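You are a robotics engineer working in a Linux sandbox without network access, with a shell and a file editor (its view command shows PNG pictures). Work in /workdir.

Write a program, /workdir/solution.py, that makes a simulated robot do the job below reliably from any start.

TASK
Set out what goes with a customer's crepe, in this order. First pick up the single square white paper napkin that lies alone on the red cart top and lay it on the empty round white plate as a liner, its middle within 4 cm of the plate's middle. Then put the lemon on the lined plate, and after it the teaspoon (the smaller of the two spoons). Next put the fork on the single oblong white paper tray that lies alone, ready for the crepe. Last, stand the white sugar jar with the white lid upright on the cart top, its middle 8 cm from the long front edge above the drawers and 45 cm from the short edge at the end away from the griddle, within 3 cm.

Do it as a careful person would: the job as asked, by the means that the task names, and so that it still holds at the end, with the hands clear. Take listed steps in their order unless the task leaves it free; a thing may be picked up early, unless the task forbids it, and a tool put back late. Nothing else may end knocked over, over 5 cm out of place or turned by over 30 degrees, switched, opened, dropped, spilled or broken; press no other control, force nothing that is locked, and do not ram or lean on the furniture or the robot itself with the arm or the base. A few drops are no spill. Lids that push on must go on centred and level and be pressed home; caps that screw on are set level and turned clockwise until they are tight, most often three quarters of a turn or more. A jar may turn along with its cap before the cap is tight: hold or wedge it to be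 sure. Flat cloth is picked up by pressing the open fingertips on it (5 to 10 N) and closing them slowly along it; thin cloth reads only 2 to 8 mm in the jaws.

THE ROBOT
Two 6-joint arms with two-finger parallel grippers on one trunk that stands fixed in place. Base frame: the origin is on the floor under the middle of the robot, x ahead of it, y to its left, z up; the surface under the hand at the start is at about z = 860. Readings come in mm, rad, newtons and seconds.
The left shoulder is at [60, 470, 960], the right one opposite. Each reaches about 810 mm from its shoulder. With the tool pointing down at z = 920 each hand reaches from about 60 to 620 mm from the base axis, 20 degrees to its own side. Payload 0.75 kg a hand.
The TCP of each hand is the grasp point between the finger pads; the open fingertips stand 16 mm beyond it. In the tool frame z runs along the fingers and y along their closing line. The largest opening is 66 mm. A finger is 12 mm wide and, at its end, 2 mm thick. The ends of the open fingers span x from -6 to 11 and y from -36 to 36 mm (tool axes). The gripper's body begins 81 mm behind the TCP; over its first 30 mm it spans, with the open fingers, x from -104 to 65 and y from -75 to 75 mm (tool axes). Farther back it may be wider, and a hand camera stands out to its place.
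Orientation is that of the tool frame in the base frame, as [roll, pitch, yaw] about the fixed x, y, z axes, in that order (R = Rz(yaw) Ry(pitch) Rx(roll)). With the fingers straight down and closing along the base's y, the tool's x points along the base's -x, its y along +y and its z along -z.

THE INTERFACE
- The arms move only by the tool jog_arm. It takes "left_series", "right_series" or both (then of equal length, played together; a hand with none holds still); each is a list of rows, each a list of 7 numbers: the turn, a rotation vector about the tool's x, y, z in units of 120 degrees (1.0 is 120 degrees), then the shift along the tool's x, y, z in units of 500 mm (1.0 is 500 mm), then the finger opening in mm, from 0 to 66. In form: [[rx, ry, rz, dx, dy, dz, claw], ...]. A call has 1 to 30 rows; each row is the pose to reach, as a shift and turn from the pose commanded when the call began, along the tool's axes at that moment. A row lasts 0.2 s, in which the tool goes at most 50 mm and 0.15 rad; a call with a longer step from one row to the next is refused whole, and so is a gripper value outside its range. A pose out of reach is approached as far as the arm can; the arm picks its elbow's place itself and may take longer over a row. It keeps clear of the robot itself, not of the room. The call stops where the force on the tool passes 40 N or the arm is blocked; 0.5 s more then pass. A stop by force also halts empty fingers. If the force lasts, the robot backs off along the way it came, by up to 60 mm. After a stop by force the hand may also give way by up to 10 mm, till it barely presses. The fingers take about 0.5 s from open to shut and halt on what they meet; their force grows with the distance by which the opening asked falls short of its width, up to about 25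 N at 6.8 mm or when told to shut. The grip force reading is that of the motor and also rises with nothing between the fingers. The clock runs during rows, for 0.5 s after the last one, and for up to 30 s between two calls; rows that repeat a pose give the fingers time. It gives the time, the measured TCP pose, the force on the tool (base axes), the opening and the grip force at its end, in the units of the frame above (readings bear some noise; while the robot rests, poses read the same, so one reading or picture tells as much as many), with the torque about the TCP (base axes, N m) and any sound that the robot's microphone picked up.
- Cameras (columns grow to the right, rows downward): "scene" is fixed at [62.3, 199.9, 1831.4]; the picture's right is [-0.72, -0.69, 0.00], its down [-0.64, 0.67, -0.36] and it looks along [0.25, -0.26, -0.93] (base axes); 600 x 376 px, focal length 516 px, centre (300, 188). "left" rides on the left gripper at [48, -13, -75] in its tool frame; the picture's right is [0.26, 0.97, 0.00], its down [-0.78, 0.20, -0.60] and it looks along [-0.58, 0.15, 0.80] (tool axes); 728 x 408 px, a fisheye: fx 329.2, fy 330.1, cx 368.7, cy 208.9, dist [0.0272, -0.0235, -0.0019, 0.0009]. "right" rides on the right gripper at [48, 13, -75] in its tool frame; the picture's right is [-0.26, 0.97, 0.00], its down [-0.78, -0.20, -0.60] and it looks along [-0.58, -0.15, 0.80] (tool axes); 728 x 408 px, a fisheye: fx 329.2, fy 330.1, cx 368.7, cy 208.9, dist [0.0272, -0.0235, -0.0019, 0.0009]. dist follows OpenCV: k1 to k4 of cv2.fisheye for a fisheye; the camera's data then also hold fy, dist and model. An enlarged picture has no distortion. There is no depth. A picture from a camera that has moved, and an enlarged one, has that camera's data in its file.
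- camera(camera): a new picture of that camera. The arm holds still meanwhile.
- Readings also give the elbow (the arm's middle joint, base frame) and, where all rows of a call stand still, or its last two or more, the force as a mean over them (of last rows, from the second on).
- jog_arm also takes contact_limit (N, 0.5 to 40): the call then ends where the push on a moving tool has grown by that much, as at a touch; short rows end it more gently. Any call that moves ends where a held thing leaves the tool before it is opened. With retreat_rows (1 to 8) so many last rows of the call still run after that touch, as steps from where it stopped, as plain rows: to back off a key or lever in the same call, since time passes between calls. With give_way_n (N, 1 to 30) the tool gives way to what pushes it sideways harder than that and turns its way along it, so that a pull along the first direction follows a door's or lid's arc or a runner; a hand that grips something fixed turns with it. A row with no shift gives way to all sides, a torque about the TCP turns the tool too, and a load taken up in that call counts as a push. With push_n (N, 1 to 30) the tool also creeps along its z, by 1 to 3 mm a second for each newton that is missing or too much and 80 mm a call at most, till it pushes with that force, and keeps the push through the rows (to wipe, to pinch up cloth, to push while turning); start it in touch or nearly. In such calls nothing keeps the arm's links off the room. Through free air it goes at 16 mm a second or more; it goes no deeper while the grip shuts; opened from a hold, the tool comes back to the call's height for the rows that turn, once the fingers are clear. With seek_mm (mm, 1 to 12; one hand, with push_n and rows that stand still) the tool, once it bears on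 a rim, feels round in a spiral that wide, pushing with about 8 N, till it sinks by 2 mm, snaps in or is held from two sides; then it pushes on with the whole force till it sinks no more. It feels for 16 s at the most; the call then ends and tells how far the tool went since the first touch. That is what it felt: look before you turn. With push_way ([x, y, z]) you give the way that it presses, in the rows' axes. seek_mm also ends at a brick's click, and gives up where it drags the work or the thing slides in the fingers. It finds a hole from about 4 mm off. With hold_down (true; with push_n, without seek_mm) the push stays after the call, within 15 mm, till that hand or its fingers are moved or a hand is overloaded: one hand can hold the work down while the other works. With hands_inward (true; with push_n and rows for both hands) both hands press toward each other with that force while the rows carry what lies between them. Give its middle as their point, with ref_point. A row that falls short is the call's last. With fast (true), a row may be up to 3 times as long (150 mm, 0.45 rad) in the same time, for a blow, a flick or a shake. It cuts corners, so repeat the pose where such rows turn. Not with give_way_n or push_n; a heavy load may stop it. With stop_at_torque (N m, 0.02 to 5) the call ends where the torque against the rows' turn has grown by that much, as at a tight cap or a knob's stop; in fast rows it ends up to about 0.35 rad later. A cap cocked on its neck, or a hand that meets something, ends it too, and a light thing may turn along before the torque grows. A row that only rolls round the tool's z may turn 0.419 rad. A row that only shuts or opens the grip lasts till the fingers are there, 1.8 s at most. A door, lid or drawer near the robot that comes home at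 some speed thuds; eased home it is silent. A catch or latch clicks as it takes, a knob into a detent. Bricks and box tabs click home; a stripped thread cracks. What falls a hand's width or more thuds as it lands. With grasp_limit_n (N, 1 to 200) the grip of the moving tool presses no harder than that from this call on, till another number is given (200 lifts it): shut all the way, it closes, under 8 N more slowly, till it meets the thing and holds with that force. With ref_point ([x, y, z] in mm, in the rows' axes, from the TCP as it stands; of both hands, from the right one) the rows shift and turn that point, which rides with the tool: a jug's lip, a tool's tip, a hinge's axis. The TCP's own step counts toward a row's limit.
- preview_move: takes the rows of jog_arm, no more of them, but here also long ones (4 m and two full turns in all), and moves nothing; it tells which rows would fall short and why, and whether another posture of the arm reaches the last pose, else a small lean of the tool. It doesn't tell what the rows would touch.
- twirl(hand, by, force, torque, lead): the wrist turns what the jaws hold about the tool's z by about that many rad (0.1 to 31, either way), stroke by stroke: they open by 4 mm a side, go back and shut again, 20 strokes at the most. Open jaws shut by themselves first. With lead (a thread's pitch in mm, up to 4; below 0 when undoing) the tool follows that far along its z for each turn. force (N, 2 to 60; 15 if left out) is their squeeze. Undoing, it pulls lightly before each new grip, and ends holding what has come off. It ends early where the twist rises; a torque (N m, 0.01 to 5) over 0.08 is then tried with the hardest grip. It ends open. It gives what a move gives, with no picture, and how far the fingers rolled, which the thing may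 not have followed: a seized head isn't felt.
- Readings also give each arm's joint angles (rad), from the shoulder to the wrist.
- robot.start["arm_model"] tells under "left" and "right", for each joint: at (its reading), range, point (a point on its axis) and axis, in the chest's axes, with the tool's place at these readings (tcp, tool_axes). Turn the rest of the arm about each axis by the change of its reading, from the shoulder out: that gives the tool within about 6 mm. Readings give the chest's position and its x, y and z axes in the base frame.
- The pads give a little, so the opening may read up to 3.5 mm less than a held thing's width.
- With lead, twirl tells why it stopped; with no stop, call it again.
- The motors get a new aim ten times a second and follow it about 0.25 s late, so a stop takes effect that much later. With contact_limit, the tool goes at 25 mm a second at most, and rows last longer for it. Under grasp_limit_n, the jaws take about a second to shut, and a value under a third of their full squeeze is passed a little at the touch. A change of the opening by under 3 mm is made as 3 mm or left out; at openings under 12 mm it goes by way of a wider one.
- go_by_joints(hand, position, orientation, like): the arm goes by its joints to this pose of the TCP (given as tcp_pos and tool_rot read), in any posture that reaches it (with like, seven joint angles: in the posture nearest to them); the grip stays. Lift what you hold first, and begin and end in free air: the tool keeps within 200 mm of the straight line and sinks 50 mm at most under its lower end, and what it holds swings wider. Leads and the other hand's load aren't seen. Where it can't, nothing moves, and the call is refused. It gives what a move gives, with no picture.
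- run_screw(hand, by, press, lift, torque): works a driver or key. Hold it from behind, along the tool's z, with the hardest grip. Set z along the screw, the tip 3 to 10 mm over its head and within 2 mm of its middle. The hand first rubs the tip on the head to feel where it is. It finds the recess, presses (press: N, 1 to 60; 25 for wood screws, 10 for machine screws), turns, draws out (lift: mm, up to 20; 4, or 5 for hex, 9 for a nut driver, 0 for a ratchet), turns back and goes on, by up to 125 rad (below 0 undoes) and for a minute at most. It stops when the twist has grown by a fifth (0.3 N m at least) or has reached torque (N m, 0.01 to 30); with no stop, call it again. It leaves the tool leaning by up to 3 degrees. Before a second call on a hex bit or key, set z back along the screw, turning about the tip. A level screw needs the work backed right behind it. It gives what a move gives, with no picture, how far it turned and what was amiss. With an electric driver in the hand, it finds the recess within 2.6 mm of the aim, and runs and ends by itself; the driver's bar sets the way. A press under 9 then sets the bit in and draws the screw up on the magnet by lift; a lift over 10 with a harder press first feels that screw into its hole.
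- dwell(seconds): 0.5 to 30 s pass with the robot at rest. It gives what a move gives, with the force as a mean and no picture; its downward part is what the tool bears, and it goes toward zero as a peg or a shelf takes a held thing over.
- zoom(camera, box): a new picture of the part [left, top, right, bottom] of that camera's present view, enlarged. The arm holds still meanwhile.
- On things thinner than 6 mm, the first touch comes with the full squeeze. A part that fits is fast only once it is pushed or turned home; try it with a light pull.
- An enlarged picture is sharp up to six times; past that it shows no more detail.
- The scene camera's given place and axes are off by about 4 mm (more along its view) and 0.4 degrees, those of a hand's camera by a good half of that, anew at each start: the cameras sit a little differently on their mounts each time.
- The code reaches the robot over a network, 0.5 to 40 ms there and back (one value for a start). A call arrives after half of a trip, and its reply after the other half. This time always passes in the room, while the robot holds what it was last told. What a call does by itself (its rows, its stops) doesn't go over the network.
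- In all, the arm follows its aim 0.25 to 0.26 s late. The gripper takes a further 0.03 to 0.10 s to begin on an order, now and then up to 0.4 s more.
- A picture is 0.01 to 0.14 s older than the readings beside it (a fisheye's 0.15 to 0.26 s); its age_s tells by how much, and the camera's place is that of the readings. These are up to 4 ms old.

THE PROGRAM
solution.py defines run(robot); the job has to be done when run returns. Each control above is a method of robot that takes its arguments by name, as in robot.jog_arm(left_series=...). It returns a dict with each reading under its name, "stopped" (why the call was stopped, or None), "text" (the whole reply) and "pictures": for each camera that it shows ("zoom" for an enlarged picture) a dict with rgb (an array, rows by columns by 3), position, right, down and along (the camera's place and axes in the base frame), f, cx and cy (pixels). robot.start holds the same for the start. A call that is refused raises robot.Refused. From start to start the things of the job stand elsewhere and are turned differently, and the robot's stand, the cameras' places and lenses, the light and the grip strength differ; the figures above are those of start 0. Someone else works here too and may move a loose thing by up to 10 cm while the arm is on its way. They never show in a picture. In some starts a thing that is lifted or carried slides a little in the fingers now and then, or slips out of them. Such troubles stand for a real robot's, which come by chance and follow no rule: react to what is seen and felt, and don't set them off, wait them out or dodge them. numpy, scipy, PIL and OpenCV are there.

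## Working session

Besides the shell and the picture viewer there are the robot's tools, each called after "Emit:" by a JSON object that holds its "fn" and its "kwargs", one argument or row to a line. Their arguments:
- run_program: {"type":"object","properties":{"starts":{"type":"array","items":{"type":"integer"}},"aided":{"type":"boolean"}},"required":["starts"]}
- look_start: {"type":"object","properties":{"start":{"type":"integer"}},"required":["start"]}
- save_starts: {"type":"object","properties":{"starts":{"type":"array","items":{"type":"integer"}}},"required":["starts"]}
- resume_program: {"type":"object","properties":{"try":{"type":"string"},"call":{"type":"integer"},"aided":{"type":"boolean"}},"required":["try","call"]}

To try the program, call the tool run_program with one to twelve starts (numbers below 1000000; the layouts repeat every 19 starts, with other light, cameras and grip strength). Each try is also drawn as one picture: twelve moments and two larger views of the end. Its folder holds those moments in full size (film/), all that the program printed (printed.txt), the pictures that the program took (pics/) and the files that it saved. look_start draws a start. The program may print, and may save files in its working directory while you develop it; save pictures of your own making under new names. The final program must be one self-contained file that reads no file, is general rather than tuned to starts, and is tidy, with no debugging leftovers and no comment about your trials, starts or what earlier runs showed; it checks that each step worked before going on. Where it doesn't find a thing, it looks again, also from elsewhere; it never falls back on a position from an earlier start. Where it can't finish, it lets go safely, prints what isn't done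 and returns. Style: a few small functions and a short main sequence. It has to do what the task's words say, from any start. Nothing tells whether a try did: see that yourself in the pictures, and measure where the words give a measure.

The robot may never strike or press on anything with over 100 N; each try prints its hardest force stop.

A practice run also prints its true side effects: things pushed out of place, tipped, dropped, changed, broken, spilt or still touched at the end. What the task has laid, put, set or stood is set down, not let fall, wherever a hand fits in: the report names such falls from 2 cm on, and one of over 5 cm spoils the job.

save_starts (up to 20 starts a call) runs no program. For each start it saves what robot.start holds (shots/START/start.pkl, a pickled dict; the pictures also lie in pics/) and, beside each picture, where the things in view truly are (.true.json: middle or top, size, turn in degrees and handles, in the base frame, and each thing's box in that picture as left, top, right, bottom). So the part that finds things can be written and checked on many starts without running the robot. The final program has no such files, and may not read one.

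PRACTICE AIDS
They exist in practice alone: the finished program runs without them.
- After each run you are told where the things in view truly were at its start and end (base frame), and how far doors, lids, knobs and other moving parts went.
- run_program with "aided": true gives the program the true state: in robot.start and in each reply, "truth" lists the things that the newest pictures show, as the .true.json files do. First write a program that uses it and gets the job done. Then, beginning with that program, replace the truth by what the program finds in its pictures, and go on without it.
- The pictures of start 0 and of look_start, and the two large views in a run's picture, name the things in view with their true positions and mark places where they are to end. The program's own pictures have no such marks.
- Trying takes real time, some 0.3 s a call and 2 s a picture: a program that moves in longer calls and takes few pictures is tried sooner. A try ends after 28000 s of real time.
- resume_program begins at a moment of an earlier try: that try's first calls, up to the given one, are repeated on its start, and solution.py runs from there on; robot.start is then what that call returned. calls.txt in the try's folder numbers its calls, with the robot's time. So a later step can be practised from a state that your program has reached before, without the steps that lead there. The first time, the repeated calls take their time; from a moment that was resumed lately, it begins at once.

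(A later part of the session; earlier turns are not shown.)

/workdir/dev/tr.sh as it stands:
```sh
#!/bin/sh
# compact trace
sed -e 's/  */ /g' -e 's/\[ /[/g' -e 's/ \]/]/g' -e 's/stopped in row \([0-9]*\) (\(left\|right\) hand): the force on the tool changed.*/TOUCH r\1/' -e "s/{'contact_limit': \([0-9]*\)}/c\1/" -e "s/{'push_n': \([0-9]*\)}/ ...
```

```bash
cd /workdir; cat src/2_see.py
```

```text
# ---------------------------------------------------------------- pictures

def camera_axes(pic):
    return np.array([pic["right"], pic["down"], pic["along"]], float).T


def project(pic, points):
    """Pixel (column, row) of base-frame points."""
    x, y, z = np.moveaxis((points - np.asarray(pic["position"])) @ camera_axes(pic), -1, 0)
    if pic.get("model") == "fisheye":
        r = np.hypot(x, y) + 1e-9
        angle = np.arctan2(r, z)
        scale = angle * np.polyval([*pic["dist"][::-1], 1], np.minimum(angle, 1.4) ** 2) / r
    else:
        scale = 1 / np.maximum(z, 1e-3)
    return np.stack([pic["cx"] - 0.5 + pic["f"] * scale * x,
                     pic["cy"] - 0.5 + pic.get("fy", pic["f"]) * scale * y], -1)


def in_picture(pic, pixels):
    return ((pixels > 0) & (pixels < np.array(pic["rgb"].shape[1::-1]) - 1)).all(-1)


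def plane_view(pic, middle, half, step, across=(1, 0, 0), down=(0, 1, 0)):
    """The picture laid onto a square in space: its colours, where it is in view, its points."""
    u, v = np.meshgrid(*[np.arange(-(half // step), half // step + 1) * step] * 2)
    points = middle + u[..., None] * across + v[..., None] * down
    pixels = project(pic, points).astype(np.float32)
    rgb = cv2.remap(pic["rgb"], pixels, None, cv2.INTER_LINEAR, borderMode=cv2.BORDER_REPLICATE)
    return rgb, in_picture(pic, pixels), points


def channels(rgb):
    return np.moveaxis(rgb.astype(np.float32), -1, 0)


def pale(rgb, step=None):
    """White things have no red tint, which the top keeps even in glare."""
    r, g, _ = channels(rgb)
    return np.clip((g / (r + 1) - 0.68) / 0.29, 0, 1) * np.clip(r / 50 - 1, 0, 1)


def yellow(rgb, step=None):
    r, g, b = channels(rgb)
    return np.clip(((np.minimum(r, g) - b) / (r + 20) - 0.15) / 0.3, 0, 1)


def steel(rgb, step):
    """Cutlery is darker, greyer or brighter than what lies around it."""
    r, g, _ = channels(rgb)
    r0, g0, _ = channels(cv2.medianBlur(rgb, int(28 / step) * 2 + 1))
    darker = (1 - r / (r0 + 1) - 0.15) / 0.35
    greyer = ((r0 - g0 - r + g) / np.maximum(r0 - g0, 90) - 0.3) / 0.5
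    brighter = np.minimum((g - g0 - 22) / 35, (r - r0 - 10) / 30)
    disc = cv2.getStructuringElement(cv2.MORPH_ELLIPSE, (int(3.5 / step) * 2 + 1,) * 2)
    return cv2.morphologyEx(np.clip(np.max([darker, greyer, brighter], 0), 0, 1), cv2.MORPH_CLOSE, disc)


# ---------------------------------------------------------------- things

def oval(length, width):
    a = np.linspace(0, 2 * np.pi, 48, endpoint=False)
    return np.stack([length / 2 * np.cos(a), width / 2 * np.sin(a)], 1)


def mirrored(*side):
    """Outline of a thing that is symmetric about its length, from (x, half width) pairs."""
    side = np.array(side, float)
    return np.concatenate([side * [1, -1], side[::-1]])


# outline about the middle, its height, the thing's full height, colour, turn that repeats it, least merit
Kind = namedtuple("Kind", "outline height tall colour period least")
SPOON = mirrored((-70, 3), (-62, 4.5), (15, 2.5), (24, 4), (32, 11), (45, 14.5), (60, 11.5), (70, 3))
KINDS = {
    "plate": Kind(oval(199, 199), 19, 20, pale, 0, 0.3),
    "platter": Kind(oval(300, 300), 16, 18, pale, 0, 0.2),
    "tray": Kind(mirrored((-90, 43), (-83, 50), (83, 50), (90, 43)), 8, 8, pale, np.pi, 0.2),
    "napkin": Kind(mirrored((-60.5, 60.5), (60.5, 60.5)), 0, 0, pale, np.pi / 2, 0.3),
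    "jar": Kind(oval(67, 67), 146, 150, pale, 0, 0.2),
    "lemon": Kind(oval(78, 58), 28, 57, yellow, np.pi, 0.5),
    "teaspoon": Kind(SPOON, 8, 14, steel, 2 * np.pi, 0.33),
    "tablespoon": Kind(SPOON * 1.4, 10, 20, steel, 2 * np.pi, 0.4),
    "fork": Kind(mirrored((-97, 4), (-88, 5), (15, 3), (36, 11), (60, 12.5), (97, 11)),
                 15, 22, steel, 2 * np.pi, 0.4),
}
JAR_PROFILE = (70, 25), (85, 23), (95, 23.5), (105, 25), (113, 27), (126, 33.5), (135, 33.5), (144, 33.5)
Thing = namedtuple("Thing", "name place yaw score whole")


def outline_of(thing):
    """Points along a thing's outline in space, and their outward directions."""
    corners = np.pad(KINDS[thing.name].outline, ((0, 0), (0, 1))) @ turn(UP * thing.yaw).T
    points, outward = [], []
    for a, b in zip(corners, np.roll(corners, -1, 0)):
        length = apart(a, b)
        count = int(np.ceil(length / 9))
        points += [thing.place + a + (b - a) * (i + 0.5) / count for i in range(count)]
        outward += [np.cross(b - a, UP) / length] * count
    return np.array(points), np.array(outward)


def depth_in(thing, points):
    """How far points lie inside the outline of a thing without hollows, as seen from above."""
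    edge, outward = outline_of(thing)
    return ((edge * outward).sum(1) - points @ outward.T).min(-1)


def stencil(outline, yaw, step):
    """Weights that add up what is inside an outline and take off the band just outside it."""
    half = int((np.hypot(*outline.T).max() + 10) / step)
    fine = np.zeros((6 * half + 3,) * 2, np.uint8)
    corners = outline @ turn(UP * yaw)[:2, :2].T * 3 / step + 3 * half + 1
    cv2.fillPoly(fine, [np.round(corners * 16).astype(np.int32)], 1, shift=4)
    depth = cv2.distanceTransform(fine, cv2.DIST_L2, 5) * step / 3
    gap = cv2.distanceTransform(1 - fine, cv2.DIST_L2, 5) * step / 3
    inside = (fine > 0) * (0.1 + np.exp(-depth / 4))
    outside = (gap > 0) * (gap < 8) * 1.0
    weights = inside / inside.sum() - outside / outside.sum()
    return 9 * cv2.resize(weights.astype(np.float32), (2 * half + 1,) * 2, interpolation=cv2.INTER_AREA)


def wholeness(colour, middle, step, thing):
    """How clearly the two faintest of eight parts of a thing's outline show."""
    points, outward = outline_of(thing)

    def at(offsets):
        spots = (points + np.multiply.outer(offsets, outward) - middle) / step + len(colour) // 2
        return map_coordinates(colour, [spots[..., 1], spots[..., 0]], order=1)

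    contrast = at([-1.5, -3, -5]).max(0) - at([4, 6, 8]).mean(0)
    side = np.round((np.arctan2(outward[:, 1], outward[:, 0]) - thing.yaw) / (np.pi / 2)) % 4
    part = 2 * side + (np.cross(points - thing.place, outward)[:, 2] > 0)
    return float(np.mean(sorted(contrast[part == k].mean() for k in set(part))[:2]))


def match(pic, name, around, reach, yaws, step, count=1):
    """The places within reach of a point where a thing's shape fits best, with their turns."""
    kind = KINDS[name]
    middle = around + UP * kind.height
    rgb, in_view, points = plane_view(pic, middle, reach + np.hypot(*kind.outline.T).max() + 16, step)
    colour = kind.colour(rgb, step) * in_view
    scores = np.array([cv2.filter2D(colour, -1, stencil(kind.outline, yaw, step)) for yaw in yaws])
    best = np.where(np.linalg.norm(points - middle, axis=-1) <= reach, scores.max(0), -1)
    found = []
    for _ in range(count):
        at = np.unravel_index(best.argmax(), best.shape)
        thing = Thing(name, points[at], yaws[scores[:, at[0], at[1]].argmax()], best[at], 0)
        found.append(thing._replace(whole=wholeness(colour, middle, step, thing)))
        best[np.linalg.norm(points - points[at], axis=-1) < 30] = -1
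    return found


def foot(thing):
    return thing.place - UP * KINDS[thing.name].height


def search(pic, name, around, reach, count=5):
    period = KINDS[name].period
    yaws = np.arange(0, period, 5 * DEG) if period else [0]
    rough = sorted(match(pic, name, around, reach, yaws, 2.5, 6 * count), key=merit, reverse=True)
    return [refine(pic, thing) for thing in rough[:count]]


def refine(pic, thing, reach=5, swing=3):
    yaws = thing.yaw + np.linspace(-swing, swing, 7) * DEG if KINDS[thing.name].period else [0]
    return match(pic, thing.name, foot(thing), reach, yaws, 1.0)[0]


def merit(thing):
    """White things are told by their whole outline, the others by their fit unless a part is missing."""
    return thing.whole if KINDS[thing.name].colour is pale else min(thing.score, thing.whole + 0.3)


def same_spot(a, b):
    gaps = cKDTree(outline_of(b)[0][:, :2]).query(outline_of(a)[0][:, :2])[0]
    return KINDS[a.name].colour is KINDS[b.name].colour and np.median(gaps) < 9


def sort_out(candidates):
    """The best candidate of each name; where two claim one spot, the better one has it."""
    things = {}
    for thing in sorted(candidates, key=merit, reverse=True):
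        if (thing.name not in things and merit(thing) > KINDS[thing.name].least
                and not any(same_spot(thing, other) for other in things.values())):
            things[thing.name] = thing
    return [things[name] for name in KINDS if name in things]


def red_border(pic, start, along, inward, length, reach, swing):
    """The straight border of the red top near a line: its contrast, a point on it, its turn."""
    best = (0, start, 0)
    offsets = np.arange(-reach - 30, reach + 30, 2.0)
    for angle in np.arange(-swing, swing + 0.1, 0.5) * DEG:
        spin = turn(UP * angle)
        points = start + (np.arange(0, length, 4.0)[:, None, None] * along + offsets[:, None] * inward) @ spin.T
        pixels = project(pic, points).astype(np.float32)
        r, g, b = channels(cv2.remap(pic["rgb"], pixels, None, cv2.INTER_LINEAR))
        red = np.clip((r - np.maximum(g, b) - 10) / 20, 0, 1) * np.clip(r / 100 - 0.6, 0, 1)
        seen = in_picture(pic, pixels)
        seen = seen[:, 6:] & seen[:, :-6]
        contrast = ((red[:, 6:] - red[:, :-6]) * seen).sum(0) / np.maximum(seen.sum(0), 25)
        sharp = gaussian_filter(contrast, 2)
        if sharp.max() > best[0]:
            best = (sharp.max(), start + spin @ inward * offsets[3 + sharp.argmax()], angle)
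    return best


def front_edge(pic):
    """A point on the top's long edge next to the robot, with the cart's turn; None if it does not show."""
    contrast, point, yaw = red_border(pic, np.array([230.0, -300.0, TOP]), LEFT, AHEAD, 700, 130, 10)
    return Pose(point + 4 * toward(yaw), turn(UP * yaw)) if contrast > 0.2 else None


def cart_corner(pic, front):
    """Where the short edge away from the griddle meets the front edge; None if it does not show."""
    inward, along, _ = front.axes.T
    contrast, point, _ = red_border(pic, front.place + 6 * inward - 200 * along, inward, along, 300, 280, 0)
    note('   short edge %.2f' % contrast, point)
    return Pose(point - 6 * inward, front.axes) if contrast > 0.45 else None


def jar_from_the_side(pic, jar):
    """The jar, shifted across the line of sight to where both sides of its waist and lid show."""
    side = np.cross(UP, jar.place - pic["position"])
    side /= np.linalg.norm(side)
    heights, radii = np.array(JAR_PROFILE, float).T[:, :, None]
    shifts = np.arange(-25, 25.1, 0.5)
    shade = np.log(gaussian_filter(channels(pic["rgb"])[0], 1) + 10)

    def at(offsets):
        pixels = project(pic, foot(jar) + heights[..., None] * UP + (shifts + offsets)[..., None] * side)
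        return map_coordinates(shade, [pixels[..., 1], pixels[..., 0]], order=1, mode="nearest")

    edges = [abs(at(sign * (radii - 2)) - at(sign * (radii + 2))).mean(0) for sign in (-1, 1)]
    fit = gaussian_filter(np.sqrt(edges[0] * edges[1]), 2)
    return jar._replace(place=jar.place + side * shifts[fit.argmax()], score=fit.max())


def has_left(pic, thing):
    """Whether the bare red top shows well inside the outline of a thing."""
    rgb, in_view, points = plane_view(pic, thing.place, 110, 2)
    r, g, b = channels(rgb)
    bare = (r > 70) & (g < 0.62 * r) & (g - b < 25) & in_view
    note('   bare', thing.name, '%.3f' % bare[depth_in(thing, points) > 10].mean())
    return bare[depth_in(thing, points) > (10 if thing.whole else 42)].mean() > 0.04


def creased_napkin(first, then, pic, now):
    """The napkin in any shape, from a first picture with the things then, and one with those now.

    On the plate it is what has darkened, beside it what is white and was not there before.
    """
    rgb, in_view, points = plane_view(pic, now["plate"].place - 12 * UP, 330, 2)
    (r, g, b), (r0, g0, _), empty = (channels(cv2.GaussianBlur(view, (0, 0), 1.2)) for view in (
        rgb, *(plane_view(first, things["plate"].place - 12 * UP, 330, 2)[0] for things in (now, then))))
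    depth = depth_in(now["plate"], points)
    shade = (g + b) / (empty[1] + empty[2] + 1)
    darkened = (depth > 4) & (shade < 0.96 * np.percentile(shade[(depth > 8) & (depth < 25)], 60))
    new = (g0 < 0.7 * r0) | (depth_in(then["napkin"], points) > 0)
    white = (depth < -2) & (np.minimum(g, b) > 0.8 * r) & (r > 90) & new
    for name in {"tray", "jar"} & set(now):
        white &= depth_in(now[name], points) < -6
    mask = cv2.morphologyEx(np.uint8((darkened | white) & in_view), cv2.MORPH_CLOSE, np.ones((15, 15)))
    mask = cv2.morphologyEx(mask, cv2.MORPH_OPEN, np.ones((5, 5)))
    blobs = cv2.findContours(mask, cv2.RETR_EXTERNAL, cv2.CHAIN_APPROX_NONE)[0]
    if not blobs or cv2.contourArea(blob := max(blobs, key=cv2.contourArea)) < 700:
        return []
    (column, row), size, angle = cv2.minAreaRect(blob)
    note('   creased', np.array(size) * 2, 'area', cv2.contourArea(blob) * 4, 'shade %.3f' % (np.median(shade[depth > 60]) / np.percentile(shade[(depth > 8) & (depth < 25)], 60)))
    return [Thing("napkin", points[round(row), round(column)], angle * DEG, 1, 0)]


def lemon_from_its_shape(pic, lemon):
    """The lemon's middle and turn from its silhouette, laid square to the line of sight."""
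    sight = (lemon.place - pic["position"]) / np.linalg.norm(lemon.place - pic["position"])
    across = np.cross(sight, pic["down"]) / np.linalg.norm(np.cross(sight, pic["down"]))
    down = np.cross(sight, across)
    rgb, in_view, _ = plane_view(pic, lemon.place, 60, 1, across, down)
    mask = cv2.morphologyEx(np.uint8((yellow(rgb) > 0.5) & in_view), cv2.MORPH_OPEN, np.ones((5, 5)))
    blobs = cv2.findContours(mask, cv2.RETR_EXTERNAL, cv2.CHAIN_APPROX_NONE)[0]
    if not blobs:
        return lemon
    m = cv2.moments(cv2.convexHull(max(blobs, key=cv2.contourArea)))
    angle = np.arctan2(2 * m["mu11"], m["mu20"] - m["mu02"]) / 2
    shift, length = (way - sight * way[2] / sight[2] for way in (
        (m["m10"] / m["m00"] - 60) * across + (m["m01"] / m["m00"] - 60) * down,
        np.cos(angle) * across + np.sin(angle) * down))
    swing = (np.arctan2(length[1], length[0]) - lemon.yaw + np.pi / 2) % np.pi - np.pi / 2
    return lemon._replace(place=lemon.place + shift, yaw=lemon.yaw + swing)
```

```bash
cd /workdir; cat src/3_hand.py src/4_plan.py
```

```text
# ---------------------------------------------------------------- hands

def corrected(pic, pivot, error):
    """The picture with its camera shifted by error[:3] and turned about a pivot by error[3:]."""
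    spin = turn(error[3:])
    right, down, along = (spin @ camera_axes(pic)).T
    position = pivot + error[:3] + spin @ (pic["position"] - pivot)
    return dict(pic, position=position, right=right, down=down, along=along)


def white_edges(pic, points, outward, reach):
    """Where the picture steps from white to red near outline points: which ones, pixels, normals."""
    r, g, b = channels(pic["rgb"])
    pixels = project(pic, points)
    normals = (project(pic, points + np.cross(outward, UP)) - pixels)[:, ::-1] * [1, -1]
    normals *= np.sign(((project(pic, points + outward) - pixels) * normals).sum(1))[:, None]
    normals /= np.linalg.norm(normals, axis=1)[:, None] + 1e-9
    offsets = np.arange(-reach - 3, reach + 3.1, 0.5)
    spots = pixels[:, None] + offsets[:, None] * normals[:, None]
    white, red = (map_coordinates(gaussian_filter(colour, 0.7), [spots[..., 1], spots[..., 0]], order=1)
                  for colour in (np.maximum(2 * np.minimum(g, b) - r, 0), r - np.maximum(g, b)))
    likely = (white[:, :-12] > 80) & (red[:, :-12] < 45) & (red[:, 12:] > 20)
    drop = (white[:, 4:-8] - white[:, 8:-4]) * likely
    used = drop.max(1) > 30
    return used, spots[np.arange(len(spots)), 6 + drop.argmax(1)][used], normals[used]


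def pose_error(pic, pivot, marks, guess, spread):
    """The shift and turn of a hand's camera that lay known white outlines onto its picture."""
    points, outward = map(np.concatenate, zip(*map(outline_of, marks)))

    def misfit(error, used, pixels, normals, soft):
        gaps = ((project(corrected(pic, pivot, error), points[used]) - pixels) * normals).sum(1)
        robust = np.sign(gaps) * soft * np.sqrt(np.log1p((gaps / soft) ** 2))
        return np.concatenate([robust / 3, (error - guess) / spread])

    error = guess
    for reach in (40, 30, 20, 10, 6, 4, 3):
        edges = white_edges(corrected(pic, pivot, error), points, outward, reach)
        error = least_squares(misfit, error, x_scale=spread, args=(*edges, max(1, reach / 4))).x
    return error


class Hand:
    """One arm. Its pose is the reading, put right by what its camera has shown."""

    def __init__(self, robot, side):
        self.robot, self.side, self.reply = robot, side, robot.start
        self.sign = 1 if side == "left" else -1
        self.shoulder = np.array([60.0, 470.0 * self.sign, 960.0])
        self.parked = Pose(np.array([40.0, 230.0 * self.sign, 1120.0]), tool(-1.5 * self.sign))
        self.opening, self.shut_width = 66.0, 0.0
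        self.error, self.spread = np.zeros(6), np.repeat([10.0, 0.06], 3)

    @property
    def reading(self):
        axes = Rotation.from_euler("xyz", self.reply[self.side + "_tool_rot"]).as_matrix()
        return Pose(np.array(self.reply[self.side + "_tcp_pos"]), axes)

    @property
    def pose(self):
        return Pose(self.reading.place + self.error[:3] * [1, 1, 0], turn(self.error[3:]) @ self.reading.axes)

    @property
    def width(self):
        return self.reply[self.side + "_gripper_width"]

    def get_ready(self):
        """Go out of the fixed camera's way, and learn what the empty fingers read when shut."""
        self.go(self.parked, slack=40)
        self.grip(0)
        self.shut_width = self.width
        note('SHUT', self.width)
        self.grip(66)

    def look(self, marks):
        """A picture from the hand's camera; white things of known place put its pose right."""
        pic = self.robot.camera(camera=self.side)["pictures"][self.side]
        self.error = pose_error(pic, self.reading.place, marks, self.error, self.spread)
        self.spread = np.repeat([4.0, 0.025], 3)
        return corrected(pic, self.reading.place, self.error)

    def jog(self, goal, opening=None, step=45, rows=1, **options):
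        """One straight move, the fingers going evenly to an opening. Tells why it stopped, if so."""
        shift = self.reading.axes.T @ (goal.place - self.pose.place)
        swing = turn_vector(self.pose.axes.T @ goal.axes)
        pace = max(np.linalg.norm(shift) / step, np.linalg.norm(swing) / (0.003 * step))
        count = min(29, max(rows, int(np.ceil(pace))))
        before, self.opening = self.opening, self.opening if opening is None else opening
        series = [[*(swing * part / (120 * DEG)), *(shift * part / 500), before + (self.opening - before) * part]
                  for part in [*np.linspace(0, 1, count + 1)[1:], 1]]
        self.reply = self.robot.jog_arm(**{self.side + "_series": np.array(series).tolist()}, **options)
        return self.reply["stopped"]

    def go(self, goal, opening=None, step=45, slack=25):
        """Move through free air, and make up for the soft joints until the tool is near the goal."""
        for _ in range(4):
            if stopped := self.jog(goal, opening, step):
                raise Trouble(f"the {self.side} hand was stopped: {stopped}")
            if np.linalg.norm(goal.place - self.pose.place) <= slack:
                return
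        if np.linalg.norm(goal.place - self.pose.place) > slack + 12:
            raise Trouble(f"the {self.side} hand does not get to its place")

    def grip(self, opening, rows=1, **options):
        self.jog(self.pose, opening, rows=rows, **options)

    def press(self, force, opening=None, rows=8):
        """Sink until something bears the hand with that force, and keep it so while the fingers move."""
        self.grip(opening, rows, push_n=force, push_way=(self.reading.axes.T @ -UP).tolist())

    def strain(self, pose):
        """How near the arm's joints are to their limits at a pose: 0 at ease, 1 nearly there."""
        x, y, z = pose.axes.T
        wrist = pose.place - 200 * z - self.shoulder
        reach = np.linalg.norm(wrist)
        dip = np.arccos(min(reach / 606, 1)) - np.arcsin(wrist[2] / reach)
        forearm = turn(UP * np.arctan2(wrist[1], wrist[0])) @ turn(LEFT * dip)
        (along, _, _), (_, _, _), _ = bent = forearm.T @ np.stack([z, y, -x], 1)
        bend = np.arccos(np.clip(along, -1, 1)) / DEG
        roll = abs(np.arctan2(bent[1, 0], -bent[2, 0])) / DEG
        twist = abs(np.arctan2(bent[0, 1], bent[0, 2])) / DEG
        return max(0, (reach - 565) / 30, (230 - reach) / 45, (35 - bend) / 20, (bend - 105) / 17,
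                   (roll - 120) / 40, (twist - 120) / 45)


# ---------------------------------------------------------------- planning

# hand, opening to grasp with, opening that lets go, widths that tell a hold, lift,
# mm a row when carrying, force and rows for setting down
Handling = namedtuple("Handling", "side opening release widths lift step force rows")
HANDLING = {
    "napkin": Handling("left", 30, 34, (0.6, 12), 85, 25, 7, 8),
    "lemon": Handling("left", 66, 66, (45, 63), 42, 20, 2, 6),  # barely pressed, or it squeezes the napkin out
    "teaspoon": Handling("left", 28, 22, (0.6, 14), 55, 20, 3, 12),
    "fork": Handling("left", 28, 22, (0.6, 14), 55, 20, 3, 12),
    "jar": Handling("right", 66, 66, (36, 60), 18, 14, 4, 14),
}
FINGERTIP = 16.0  # beyond the TCP
Box = namedtuple("Box", "middles halves")


def boxes(*spans):
    spans = np.array(spans, float).reshape(-1, 3, 2)
    return Box(spans.mean(2), np.ptp(spans, axis=2) / 2)


def finger_boxes(opening):
    return boxes(*[(-wide, wide, sign * opening / 2, sign * (opening / 2 + thick), near, far) for sign in (-1, 1)
                   for wide, thick, near, far in ((8, 5, 16, 4), (13, 12, 4, -12), (19, 20, -12, -32), (28, 26, -32, -81))])


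BODY = boxes((-30, 30, -75, 75, -111, -81), (40, 65, -30, 30, -97, -70),
             (-110, -30, -30, 30, -145, -98), (-35, 35, -35, 35, -200, -111))


def frame_of(thing):
    return Pose(foot(thing), turn(UP * thing.yaw))


def surface_points(things):
    """Points on the sides of things, for the hand to keep clear of."""
    rings = [np.zeros((1, 3))]
    for thing in things:
        tall, ring = KINDS[thing.name].tall, outline_of(thing)[0] - thing.place
        for height in np.arange(tall, 0, -10):
            girth = np.sqrt(1.05 - (2 * height / tall - 1) ** 2) if thing.name == "lemon" else 1
            rings.append(foot(thing) + UP * height + girth * ring)
    return np.concatenate(rings)


def gap(box, pose, points):
    """Least distance from boxes that ride with a pose to points; below 0 where they overlap."""
    near = (points[np.linalg.norm(points - pose.place, axis=1) < 220] - pose.place) @ pose.axes
    return (abs(near[:, None] - box.middles) - box.halves).max(2).min(initial=99)


def crowding(pose, opening, points):
    """A cost that grows as the gripper nears the things around it or the cart top."""
    lowest = (pose.place[2] + BODY.middles @ pose.axes[2] - BODY.halves @ abs(pose.axes[2])).min()
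    shortfalls = 16 - gap(BODY, pose, points), 9 - gap(finger_boxes(opening), pose, points), TOP + 12 - lowest
    return sum(max(0, shortfall / 7) ** 2 for shortfall in shortfalls)


def grips(name, yaw):
    """The ways to hold a thing, each as a cost and the tool's pose in the thing's own frame."""
    if name == "napkin":  # its crease is to run along the way to the plate, so that no side folds under
        return [(0, Pose(UP * FINGERTIP, tool(-squared(yaw))))]
    if name == "jar":
        return [((off / 60) ** 2, Pose(UP * 92, tool((105 + off) * DEG, 80 * DEG))) for off in range(-180, 180, 10)]
    ways = []
    for heading, lean, tilt in product((0, 180), range(-20, 51, 5), range(-30, 31, 5)):
        axes, cost = tool(heading * DEG, lean * DEG, tilt * DEG), (lean / 45) ** 2 + (tilt / 22) ** 2
        if name == "lemon":
            ways.append((cost, backed(Pose(UP * (28 + abs(tilt) / 8), axes), 2)))
            continue
        for along in (2, -10, -22, -34):  # a handle may roll in the fingers, least so at its neck and untilted
            tips = AHEAD * along + UP * HANDLING[name].opening / 2 * abs(np.sin(tilt * DEG))
            ways.append((cost + (tilt / 18) ** 2 + (along / 28) ** 2, backed(Pose(tips, axes), FINGERTIP)))
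    return ways


def cheapest(options, extra):
    """The option whose own cost and extra cost add up to the least."""
    best, least = None, np.inf
    for cost, option in sorted(options, key=lambda pair: pair[0]):
        if cost < least and (total := cost + extra(option, least - cost)) < least:
            best, least = option, total
    note('   plan cost %.2f' % least)
    return best


def approach(hand, grasp):
    """Poses on the way to a grasp: one high over everything, and one to look from."""
    hover = backed(grasp, 100)
    inward = (hand.shoulder - hover.place) * [1, 1, 0]
    place = hover.place * [1, 1, 0] + UP * (TOP + 200) + inward * max(0, 1 - 420 / np.linalg.norm(inward))
    x, y, z = -grasp.axes[:, 0]
    return Pose(place, tool(np.arctan2(y, x), np.arcsin(z) / 2)), hover


def plan_grip(hand, thing, others):
    points, opening = surface_points(others), HANDLING[thing.name].opening

    def extra(grip, limit):
        grasp = within(frame_of(thing), grip)
        if (cost := 2 * hand.strain(grasp) ** 2) > limit:
            return cost
        high, hover = approach(hand, grasp)
        way = [hover, between(high, hover, 0.5), high, between(hand.parked, high, 0.5)]
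        return (cost + max(map(hand.strain, way)) ** 2
                + max(crowding(pose, opening, points) for pose in [grasp, backed(grasp, 25), backed(grasp, 55), *way[:2]]))

    return cheapest(grips(thing.name, thing.yaw), extra)


def spots(name, dish, yaw):
    """Where a thing that is now turned by yaw may go on its dish, each as a cost and a frame."""
    if name == "napkin":
        return [(0, Pose(dish.place, turn(UP * squared(yaw))))]
    if name == "fork":
        return [(0, Pose(dish.place, dish.axes @ turn(UP * half))) for half in (0, np.pi)]
    offsets = {"lemon": [(0, -27), (0, 27)], "teaspoon": product((-14, 0, 14), (-41, 41))}.get(name, [(0, 0)])
    found = []
    for (along, aside), swing in product(offsets, np.arange(-170, 180, 10) * DEG):
        axes = turn(UP * (yaw + swing))
        offset = axes @ [along, aside, 0]
        cost = (swing / (0.5 if name == "jar" else 4)) ** 2 + (along / 20) ** 2
        if name == "lemon":  # on the far side, so that the teaspoon need not pass over it
            cost += (27 - offset[1]) / 4
        found.append((cost, Pose(dish.place + offset, axes)))
    return found


def plan_carry(hand, thing, grip, dish, others):
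    """The frames that a held thing goes through: lifted, over its dish, and set down."""
    kind, handling, points = KINDS[thing.name], HANDLING[thing.name], surface_points(others)
    length, width = abs(kind.outline).max(0)
    body = boxes((-length, length, -width, width, 0, kind.tall))
    start = frame_of(thing)

    def extra(way, limit):
        frames = [between(way[0], way[1], part) for part in np.linspace(0, 1, 9)] + [way[2]]
        poses = [within(frame, grip) for frame in frames]
        if (cost := max(map(hand.strain, poses + [backed(poses[-1], 90)])) ** 2) > limit:
            return cost
        return (cost + max(crowding(pose, handling.release, points) for pose in poses[1:])
                + max(0, 1.5 - min(gap(body, frame, points) for frame in frames[1:]) / 7) ** 2)

    return cheapest([(cost + more / 20, (raised(start, handling.lift + more),
                                        raised(spot, start.place[2] - spot.place[2] + handling.lift + more), spot))
                     for (cost, spot), more in product(spots(thing.name, dish, thing.yaw), (0, 40))], extra)
```

```bash
cd /workdir; cat src/5_job.py; cat dev/spy.py; cat build.sh
```

```text
# ---------------------------------------------------------------- the job

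STEPS = ("napkin", "lemon", "teaspoon", "fork", "jar")
TRIES = 5
CUTLERY = ("teaspoon", "tablespoon", "fork")
DISHES = {"napkin": "plate", "lemon": "plate", "teaspoon": "plate", "fork": "tray"}
FLOORS = {"plate": 6.0, "tray": 2.0}  # their height over the cart top
JAR_SPOT = Pose(np.array([80.0, 450.0, 0.0]), np.eye(3))  # from the cart's corner
WORK_AREA = np.array([450.0, 80.0, TOP]), 450  # middle and radius of what the hands can get at
LOOKOUTS = {"left": ((380, 200, -40), (480, 150, -20), (220, 200, -40)),  # x, y, heading in degrees
            "right": ((350, -250, 30), (200, -330, 30))}
CORNER = "cart's corner"


class Cart:
    """The robot at the cart, and what it knows of the things there."""

    def __init__(self, robot):
        self.robot = robot
        self.hands = {side: Hand(robot, side) for side in ("left", "right")}
        self.scene, self.guesses, self.things = None, [], {}
        self.front = self.corner = None
        self.first = None  # a picture with the plate still empty, and the things in it
        self.doubted = []  # things that a hand's camera did not find at their place

    def marks(self, but=None):
        return [thing for thing in self.others(but, "jar") if KINDS[thing.name].colour is pale and thing.whole]

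    def others(self, *but):
        return [thing for name, thing in self.things.items() if name not in but]

    def take_in(self, pic, things):
        """Note things as a picture shows them, each at the height of what it lies on."""
        for thing in things:
            if thing.name in DISHES:
                dishes = [dish for dish in self.others() if dish.name in FLOORS and depth_in(dish, thing.place) > 0]
                height = max([FLOORS[dish.name] for dish in dishes], default=0) + KINDS[thing.name].height
                thing = thing._replace(place=thing.place * [1, 1, 0] + UP * (TOP + height))
            self.things[thing.name] = lemon_from_its_shape(pic, thing) if thing.name == "lemon" else thing

    def find_corner(self, pic):
        self.front = self.front or front_edge(pic)
        self.corner = self.corner or self.front and cart_corner(pic, self.front)

    def survey(self):
        """Find all things anew with the fixed camera."""
        self.scene = self.robot.camera(camera="scene")["pictures"]["scene"]
        self.guesses = [thing for name in KINDS for thing in search(self.scene, name, *WORK_AREA)]
        self.things = {}
        self.take_in(self.scene, sort_out(self.guesses))
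        self.find_corner(self.scene)
        note('SURVEY', *[f"{t.name[:5]} {t.place[0]:.0f},{t.place[1]:.0f},{t.yaw / DEG:.0f} {merit(t):.2f};" for t in self.things.values()], self.corner and self.corner.place)

    def enlarged(self, place):
        size = np.array(self.scene["rgb"].shape[1::-1])
        half = size / size[1] * 130 * self.scene["f"] / np.linalg.norm(self.scene["position"] - place)
        middle = np.clip(project(self.scene, place), half, size - half)
        return self.robot.zoom(camera="scene", box=[*(middle - half).tolist(), *(middle + half).tolist()])["pictures"]["zoom"]

    def tell_apart(self, name):
        """Make sure of a piece of cutlery in enlarged pictures: on its dish, then wherever it may lie."""
        self.things.pop(name, None)
        place, reach = self.goal(name).place, 0.7 * KINDS[DISHES[name]].outline[:, 1].max()
        pic = self.enlarged(place)
        note('   rivals dish', *[f"{t.name[:3]} {t.score:.2f} {t.whole:.2f};" for t in search(pic, name, place, reach, 2)])
        self.take_in(pic, sort_out(search(pic, name, place, reach, 2)))
        for guess in sorted(self.guesses, key=lambda guess: (guess.name != name, -merit(guess))):
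            if guess.name in CUTLERY and name not in self.things:
                pic = self.enlarged(foot(guess))
                rivals = [thing for rival in CUTLERY for thing in search(pic, rival, foot(guess), 70, 2)]
                note('   rivals', foot(guess), *[f"{t.name[:3]} {t.score:.2f} {t.whole:.2f};" for t in rivals[::2]])
                self.take_in(pic, [thing for thing in sort_out(rivals) if thing.name == name and self.trusts(thing)])

    def trusts(self, thing):
        """Other steel things can look like cutlery: it has to show clearly, or be new at its place."""
        new = refine(self.first[0], thing).score < 0.4 * thing.score
        return merit(thing) > (0.42 if new else 0.6)

    def look_around(self, name):
        """Search for what a step needs with the hands' cameras, past the shut and the open fingers."""
        for hand in sorted(self.hands.values(), key=lambda hand: hand.side != HANDLING[name].side):
            for opening, (x, y, heading) in product((0, 66), LOOKOUTS[hand.side]):
                if not (lacking := self.lacks(name)):
                    break
                hand.go(Pose(np.array([x, y, TOP + 230]), tool(heading * DEG)), opening, slack=15)
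                pic = hand.look(self.marks())
                if CORNER in lacking:
                    self.find_corner(pic)
                found = sort_out(thing for kind in KINDS for thing in search(pic, kind, *WORK_AREA) if self.backs_up(thing))
                note('AROUND', *[f"{t.name[:5]} {t.place[0]:.0f},{t.place[1]:.0f},{t.yaw / DEG:.0f} {merit(t):.2f};" for t in found])
                self.take_in(pic, [thing for thing in found if thing.name in lacking])
            hand.go(hand.parked, 66, slack=40)

    def backs_up(self, thing):
        """A hand's camera is believed where the fixed one has a like guess, or where it leaves no doubt."""
        return merit(thing) > 0.75 or any(guess.name == thing.name and apart(guess.place, thing.place) < 25
                                          for guess in self.guesses)

    def lacks(self, name):
        """What a step needs and is not found."""
        return {name, DISHES.get(name, CORNER)} - {*self.things, self.corner and CORNER}

    def find(self, name):
        """Find a step's thing and its goal, if need be from elsewhere."""
        if name in CUTLERY and DISHES[name] in self.things:
            self.tell_apart(name)
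        if self.lacks(name) == {"napkin"} and self.first:
            self.take_in(self.scene, creased_napkin(*self.first, self.scene, self.things))
        if self.lacks(name):
            self.look_around(name)
        if self.lacks(name):
            raise Trouble("not found: " + ", ".join(self.lacks(name)))
        self.first = self.first or (self.scene, self.things)
        note('FOUND', self.things[name], 'off %.0f' % apart(self.things[name].place, self.goal(name).place))

    def doubt(self, name):
        """Give up a try as a thing seems to have moved, unless that has proved wrong at this very place."""
        thing = self.things[name]
        if not any(old.name == name and apart(old.place, thing.place) < 4 for old in self.doubted):
            self.doubted.append(thing)
            raise Trouble(f"the {name} is not where it was")

    def goal(self, name):
        if name == "jar":
            return within(self.corner, JAR_SPOT)
        return raised(frame_of(self.things[DISHES[name]]), FLOORS[DISHES[name]])

    def done(self, name):
        thing = self.things[name]
        if name in ("napkin", "jar"):
            return apart(thing.place, self.goal(name).place) < (30 if name == "napkin" else 20)
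        return depth_in(self.things[DISHES[name]], 0.25 * thing.place + 0.75 * outline_of(thing)[0]).min() > 0


def look_closer(cart, hand, thing):
    """The thing as the hand's camera finds it; it has to be about where it was."""
    pic = hand.look(cart.marks())
    if thing.name == "jar":
        seen = jar_from_the_side(pic, thing)
    elif thing.name == "lemon":
        seen = lemon_from_its_shape(pic, thing)._replace(score=0 if has_left(pic, thing) else 1)
    elif thing.whole:
        seen = refine(pic, match(pic, thing.name, foot(thing), 25, thing.yaw + np.arange(-24, 25, 4) * DEG, 1.5)[0])
    else:
        seen = thing
    note('   closer', seen.name, seen.place, seen.place - thing.place, '%.0f %.2f %.2f' % ((seen.yaw - thing.yaw) / DEG, seen.score, seen.whole), 'err', hand.error[:3], hand.error[3:] / DEG)
    sight = (thing.place - pic["position"]) / np.linalg.norm(thing.place - pic["position"])
    if seen.score < 0.35 or np.linalg.norm(np.cross(seen.place - thing.place, sight)) > 17:
        cart.doubt(thing.name)
        return thing
    if thing.name in CUTLERY:  # a slanted view tells little about its place along its length
        along = toward(seen.yaw)
        seen = seen._replace(place=seen.place - 0.7 * along * (along @ (seen.place - thing.place)))
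    return seen


def take_round(cart, hand, thing, grip):
    """Bring the open fingers round the lemon or the jar, looking on the way, and shut them."""
    for distance in (62, 42):
        hand.go(backed(within(frame_of(thing), grip), distance), step=12, slack=3)
        thing = look_closer(cart, hand, thing)
    hand.go(within(frame_of(thing), grip), step=10, slack=6)
    hand.grip(0, 5)
    return thing


def take_flat(cart, hand, thing, grip):
    """Set the fingertips down on the napkin or beside a handle, and shut them there."""
    grasp = within(frame_of(thing), grip)
    hand.go(raised(backed(grasp, 20), 20), HANDLING[thing.name].opening, step=20, slack=5)
    hand.go(raised(grasp, 10), step=10, slack=5)
    if thing.name == "napkin":
        hand.press(7)
        if has_left(hand.look(cart.marks("napkin")), thing):
            cart.doubt("napkin")
        hand.press(7, 0, rows=12)
    else:
        look_closer(cart, hand, thing)
        for opening in (14, 0):  # the tips of a tilted hand rise as they close
            hand.press(5)
            hand.grip(opening)
    return thing


def holds(hand, name):
    least, most = HANDLING[name].widths
    return hand.opening == 0 and least <= hand.width - hand.shut_width <= most


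def pick_up(cart, hand, name):
    """Take hold of a thing. Gives the thing as last seen and the tool's pose in its frame."""
    thing = cart.things[name]
    grip = plan_grip(hand, thing, cart.others(name))
    high, hover = approach(hand, within(frame_of(thing), grip))
    hand.go(high, 66)
    hand.look(cart.marks())
    note('   high err', hand.error[:3], hand.error[3:] / DEG)
    hand.go(hover, step=30, slack=8)
    take = take_round if name in ("lemon", "jar") else take_flat
    thing = take(cart, hand, look_closer(cart, hand, thing), grip)
    note('   grasp off', hand.pose.place - within(frame_of(thing), grip).place)
    if not holds(hand, name):
        raise Trouble(f"the fingers do not hold the {name}")
    miss = frame_of(thing).axes.T @ (hand.pose.place - frame_of(thing).place) - grip.place
    closing = grip.axes[:, 1]  # along this line the fingers have drawn the thing to their middle
    return thing, Pose(grip.place + miss - closing * (closing @ miss), grip.axes)


def let_go(hand, name):
    """Lower what the hand holds until it is borne, and open the fingers."""
    handling = HANDLING[name]
    hand.press(handling.force, rows=handling.rows)
    if name == "napkin":  # pressed open, so that it spreads out again
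        hand.press(handling.force, handling.release, rows=12)
    else:
        hand.jog(raised(hand.pose, 6))
        hand.grip(handling.release, 1 if name in CUTLERY else 6)


def put_down(cart, hand, thing, grip):
    """Carry a thing low over the top to its goal; if that fails, take it back to where it was."""
    name, handling = thing.name, HANDLING[thing.name]
    clear = 20 if name in CUTLERY else 12  # a piece that has rolled on edge hangs lower
    frames = plan_carry(hand, thing, grip, cart.goal(name), cart.others(name, "tray"))
    lifted, over, spot, origin = (within(frame, grip) for frame in (*frames, frame_of(thing)))
    try:
        hand.go(lifted, step=12, slack=7)
        hand.go(over, step=handling.step, slack=7)
        hand.look(cart.marks(name))
        note('   over err', hand.error[:3], hand.error[3:] / DEG)
        hand.go(raised(spot, clear), step=10, slack=5)
        if name in DISHES and has_left(hand.look(cart.marks(name)), cart.things[DISHES[name]]):
            cart.doubt(DISHES[name])
    except Trouble:
        for pose in (raised(hand.pose, lifted.place[2] - hand.pose.place[2]), lifted, raised(origin, clear)):
            if holds(hand, name):
                hand.jog(pose, step=handling.step)
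        raise
    finally:
        if holds(hand, name):
            let_go(hand, name)
    note('   put off', hand.pose.place - spot.place)


def withdraw(hand, opening):
    """Open the fingers, take the hand away from what it is at, and park it."""
    if hand.opening < opening:
        hand.grip(opening, 4)
    hand.jog(raised(backed(hand.pose, 20), 0 if hand.side == "right" else 15), step=10)
    hand.jog(backed(hand.pose, 60), step=20)
    hand.jog(approach(hand, backed(hand.pose, -100))[0], step=35)
    hand.go(hand.parked, 66, slack=40)


def do_step(cart, name):
    """Bring a thing to its goal, and try again until the fixed camera shows it there."""
    hand = cart.hands[HANDLING[name].side]
    cart.find(name)
    for _ in range(TRIES):
        note('STEP', name)
        try:
            put_down(cart, hand, *pick_up(cart, hand, name))
        except Trouble as trouble:
            print(trouble); note('TROUBLE', trouble)
        finally:
            withdraw(hand, HANDLING[name].release)
        cart.survey()
        cart.find(name)
        if cart.done(name):
            return
    raise Trouble(f"the {name} does not get to its place")


def run(robot):
    cart, open_steps = Cart(robot), list(STEPS)
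    try:
        for hand in cart.hands.values():
            hand.get_ready()
        cart.survey()
        for name in STEPS:
            do_step(cart, name)
            open_steps.remove(name)
        cart.enlarged(cart.goal("lemon").place)  # debug
    except (Trouble, robot.Refused) as trouble:
        print(f"{trouble}; not done: {', '.join(open_steps)}")

# ---- development only: log every call ----
import pickle as _pk, traceback as _tb, time as _tm
_LOG=[]; _OUT=open('trace.txt','w')
np.set_printoptions(precision=1,suppress=True,linewidth=200)
def note(*a): print(*a,file=_OUT,flush=True)
class _Spy:
    def __init__(s,robot): s._r=robot; s.start=robot.start; s.Refused=robot.Refused; s.n=0
    def __getattr__(s,name):
        def call(**kw):
            r=getattr(s._r,name)(**kw); s.n+=1; _LOG.append((name,kw,r))
            extra=[l[:230] for l in r['text'].split('\n') if not l.startswith(('time','left_','right_','chest','taken')) and 'allow a turn' not in l and 'f, cx' not in l]
            k=kw.get('hand') or ('left' if 'left_series' in kw else 'right' if 'right_series' in kw else None)
            opts={a:b for a,b in kw.items() if 'series' not in a and a not in('hand','like','orientation')}
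            if k and k+'_tcp_pos' in r: note(s.n,'%.1f'%r['time'],k[0],name[:3],np.array(r[k+'_tcp_pos']),'F',np.array(r[k+'_force']),'w',r[k+'_gripper_width'],r[k+'_gripper_force'],'q',np.degrees(r[k+'_joint angles'])[[3,4,5,6]].round().astype(int),opts or '',extra or '')
            else: note(s.n,name,opts,extra or '')
            return r
        return call
_run=run
def run(robot):
    try: _run(_Spy(robot))
    finally: _pk.dump((robot.start,_LOG),open('log.pkl','wb'))
cd /workdir; cat src/1_head.py src/2_see.py src/3_hand.py src/4_plan.py src/5_job.py dev/spy.py > solution.py; python -m py_compile solution.py
```

```bash
cd /workdir; ls runs | tail -20; cat dev/st.sh; cat dev/slips.py; cat dev/sub.py
```

```text
020_start125
020_start139
020_start159
020_start166
021_start103
021_start115
021_start166
021_start18
021_start30
021_start37
022_start115
022_start12
022_start18
022_start2
023_start100
023_start104
023_start111
023_start115
023_start118
023_start130
#!/bin/sh
# st.sh RUN STEP [nlines]: trace of the tries of one step
sh /workdir/dev/tr.sh /workdir/runs/$1/trace.txt 400 | awk -v s="STEP $2" '/^STEP/{on=($0==s)} on' | grep -v -E "^SURVEY|rivals|plan cost|^FOUND" | sed -e "s/{'push_n': \([0-9]*\)[^}]*}/p\1/" -e 's/ q \[[^]]*\]//' -e 's/(left hand)//' -e 's/; the commanded.*//' | cut -c1-140 | head -${3:-200}
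import glob,pickle,numpy as np,os,sys
for run in sorted(glob.glob('/workdir/runs/0*')):
    if not os.path.exists(run+'/log.pkl') or '022_' in run or os.path.basename(run)<(sys.argv[1:]+['008'])[0]: continue
    L=pickle.load(open(run+'/log.pkl','rb'))[1]; step=None; S={}
    for l in open(run+'/trace.txt'):
        if l.startswith('STEP'): step=l.split()[1]
        if l.split() and l.split()[0].isdigit(): S[int(l.split()[0])]=step
    for i,(n,k,r) in enumerate(L):
        if 'left the tool' in (r.get('stopped') or ''):
            side='left' if 'left_series' in k else 'right'; name={'jar':'sugar jar','napkin':'paper napkin'}.get(S.get(i+1),S.get(i+1))
            nxt=[t for x in L[i+1:] if x[2].get('pictures') for t in x[2].get('truth',[]) if t['name']==name][:1]
            prev=L[i-1][2]
            print(run[14:],i+1,name,r['stopped'][11:17],'from',np.round(prev.get(side+'_tcp_pos',0)),'at',np.round(r[side+'_tcp_pos']),'w',prev.get(side+'_gripper_width'),prev.get(side+'_gripper_force'),r[side+'_gripper_width'],[(t['centre'],t.get('yaw'),t.get('tilt')) for t in nxt])
def sub(p,*pairs):
    p='/workdir/src/'+p; s=open(p).read()
    for a,b in pairs:
        assert s.count(a)==1,(p,s.count(a),a)
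        s=s.replace(a,b)
    open(p,'w').write(s)
```

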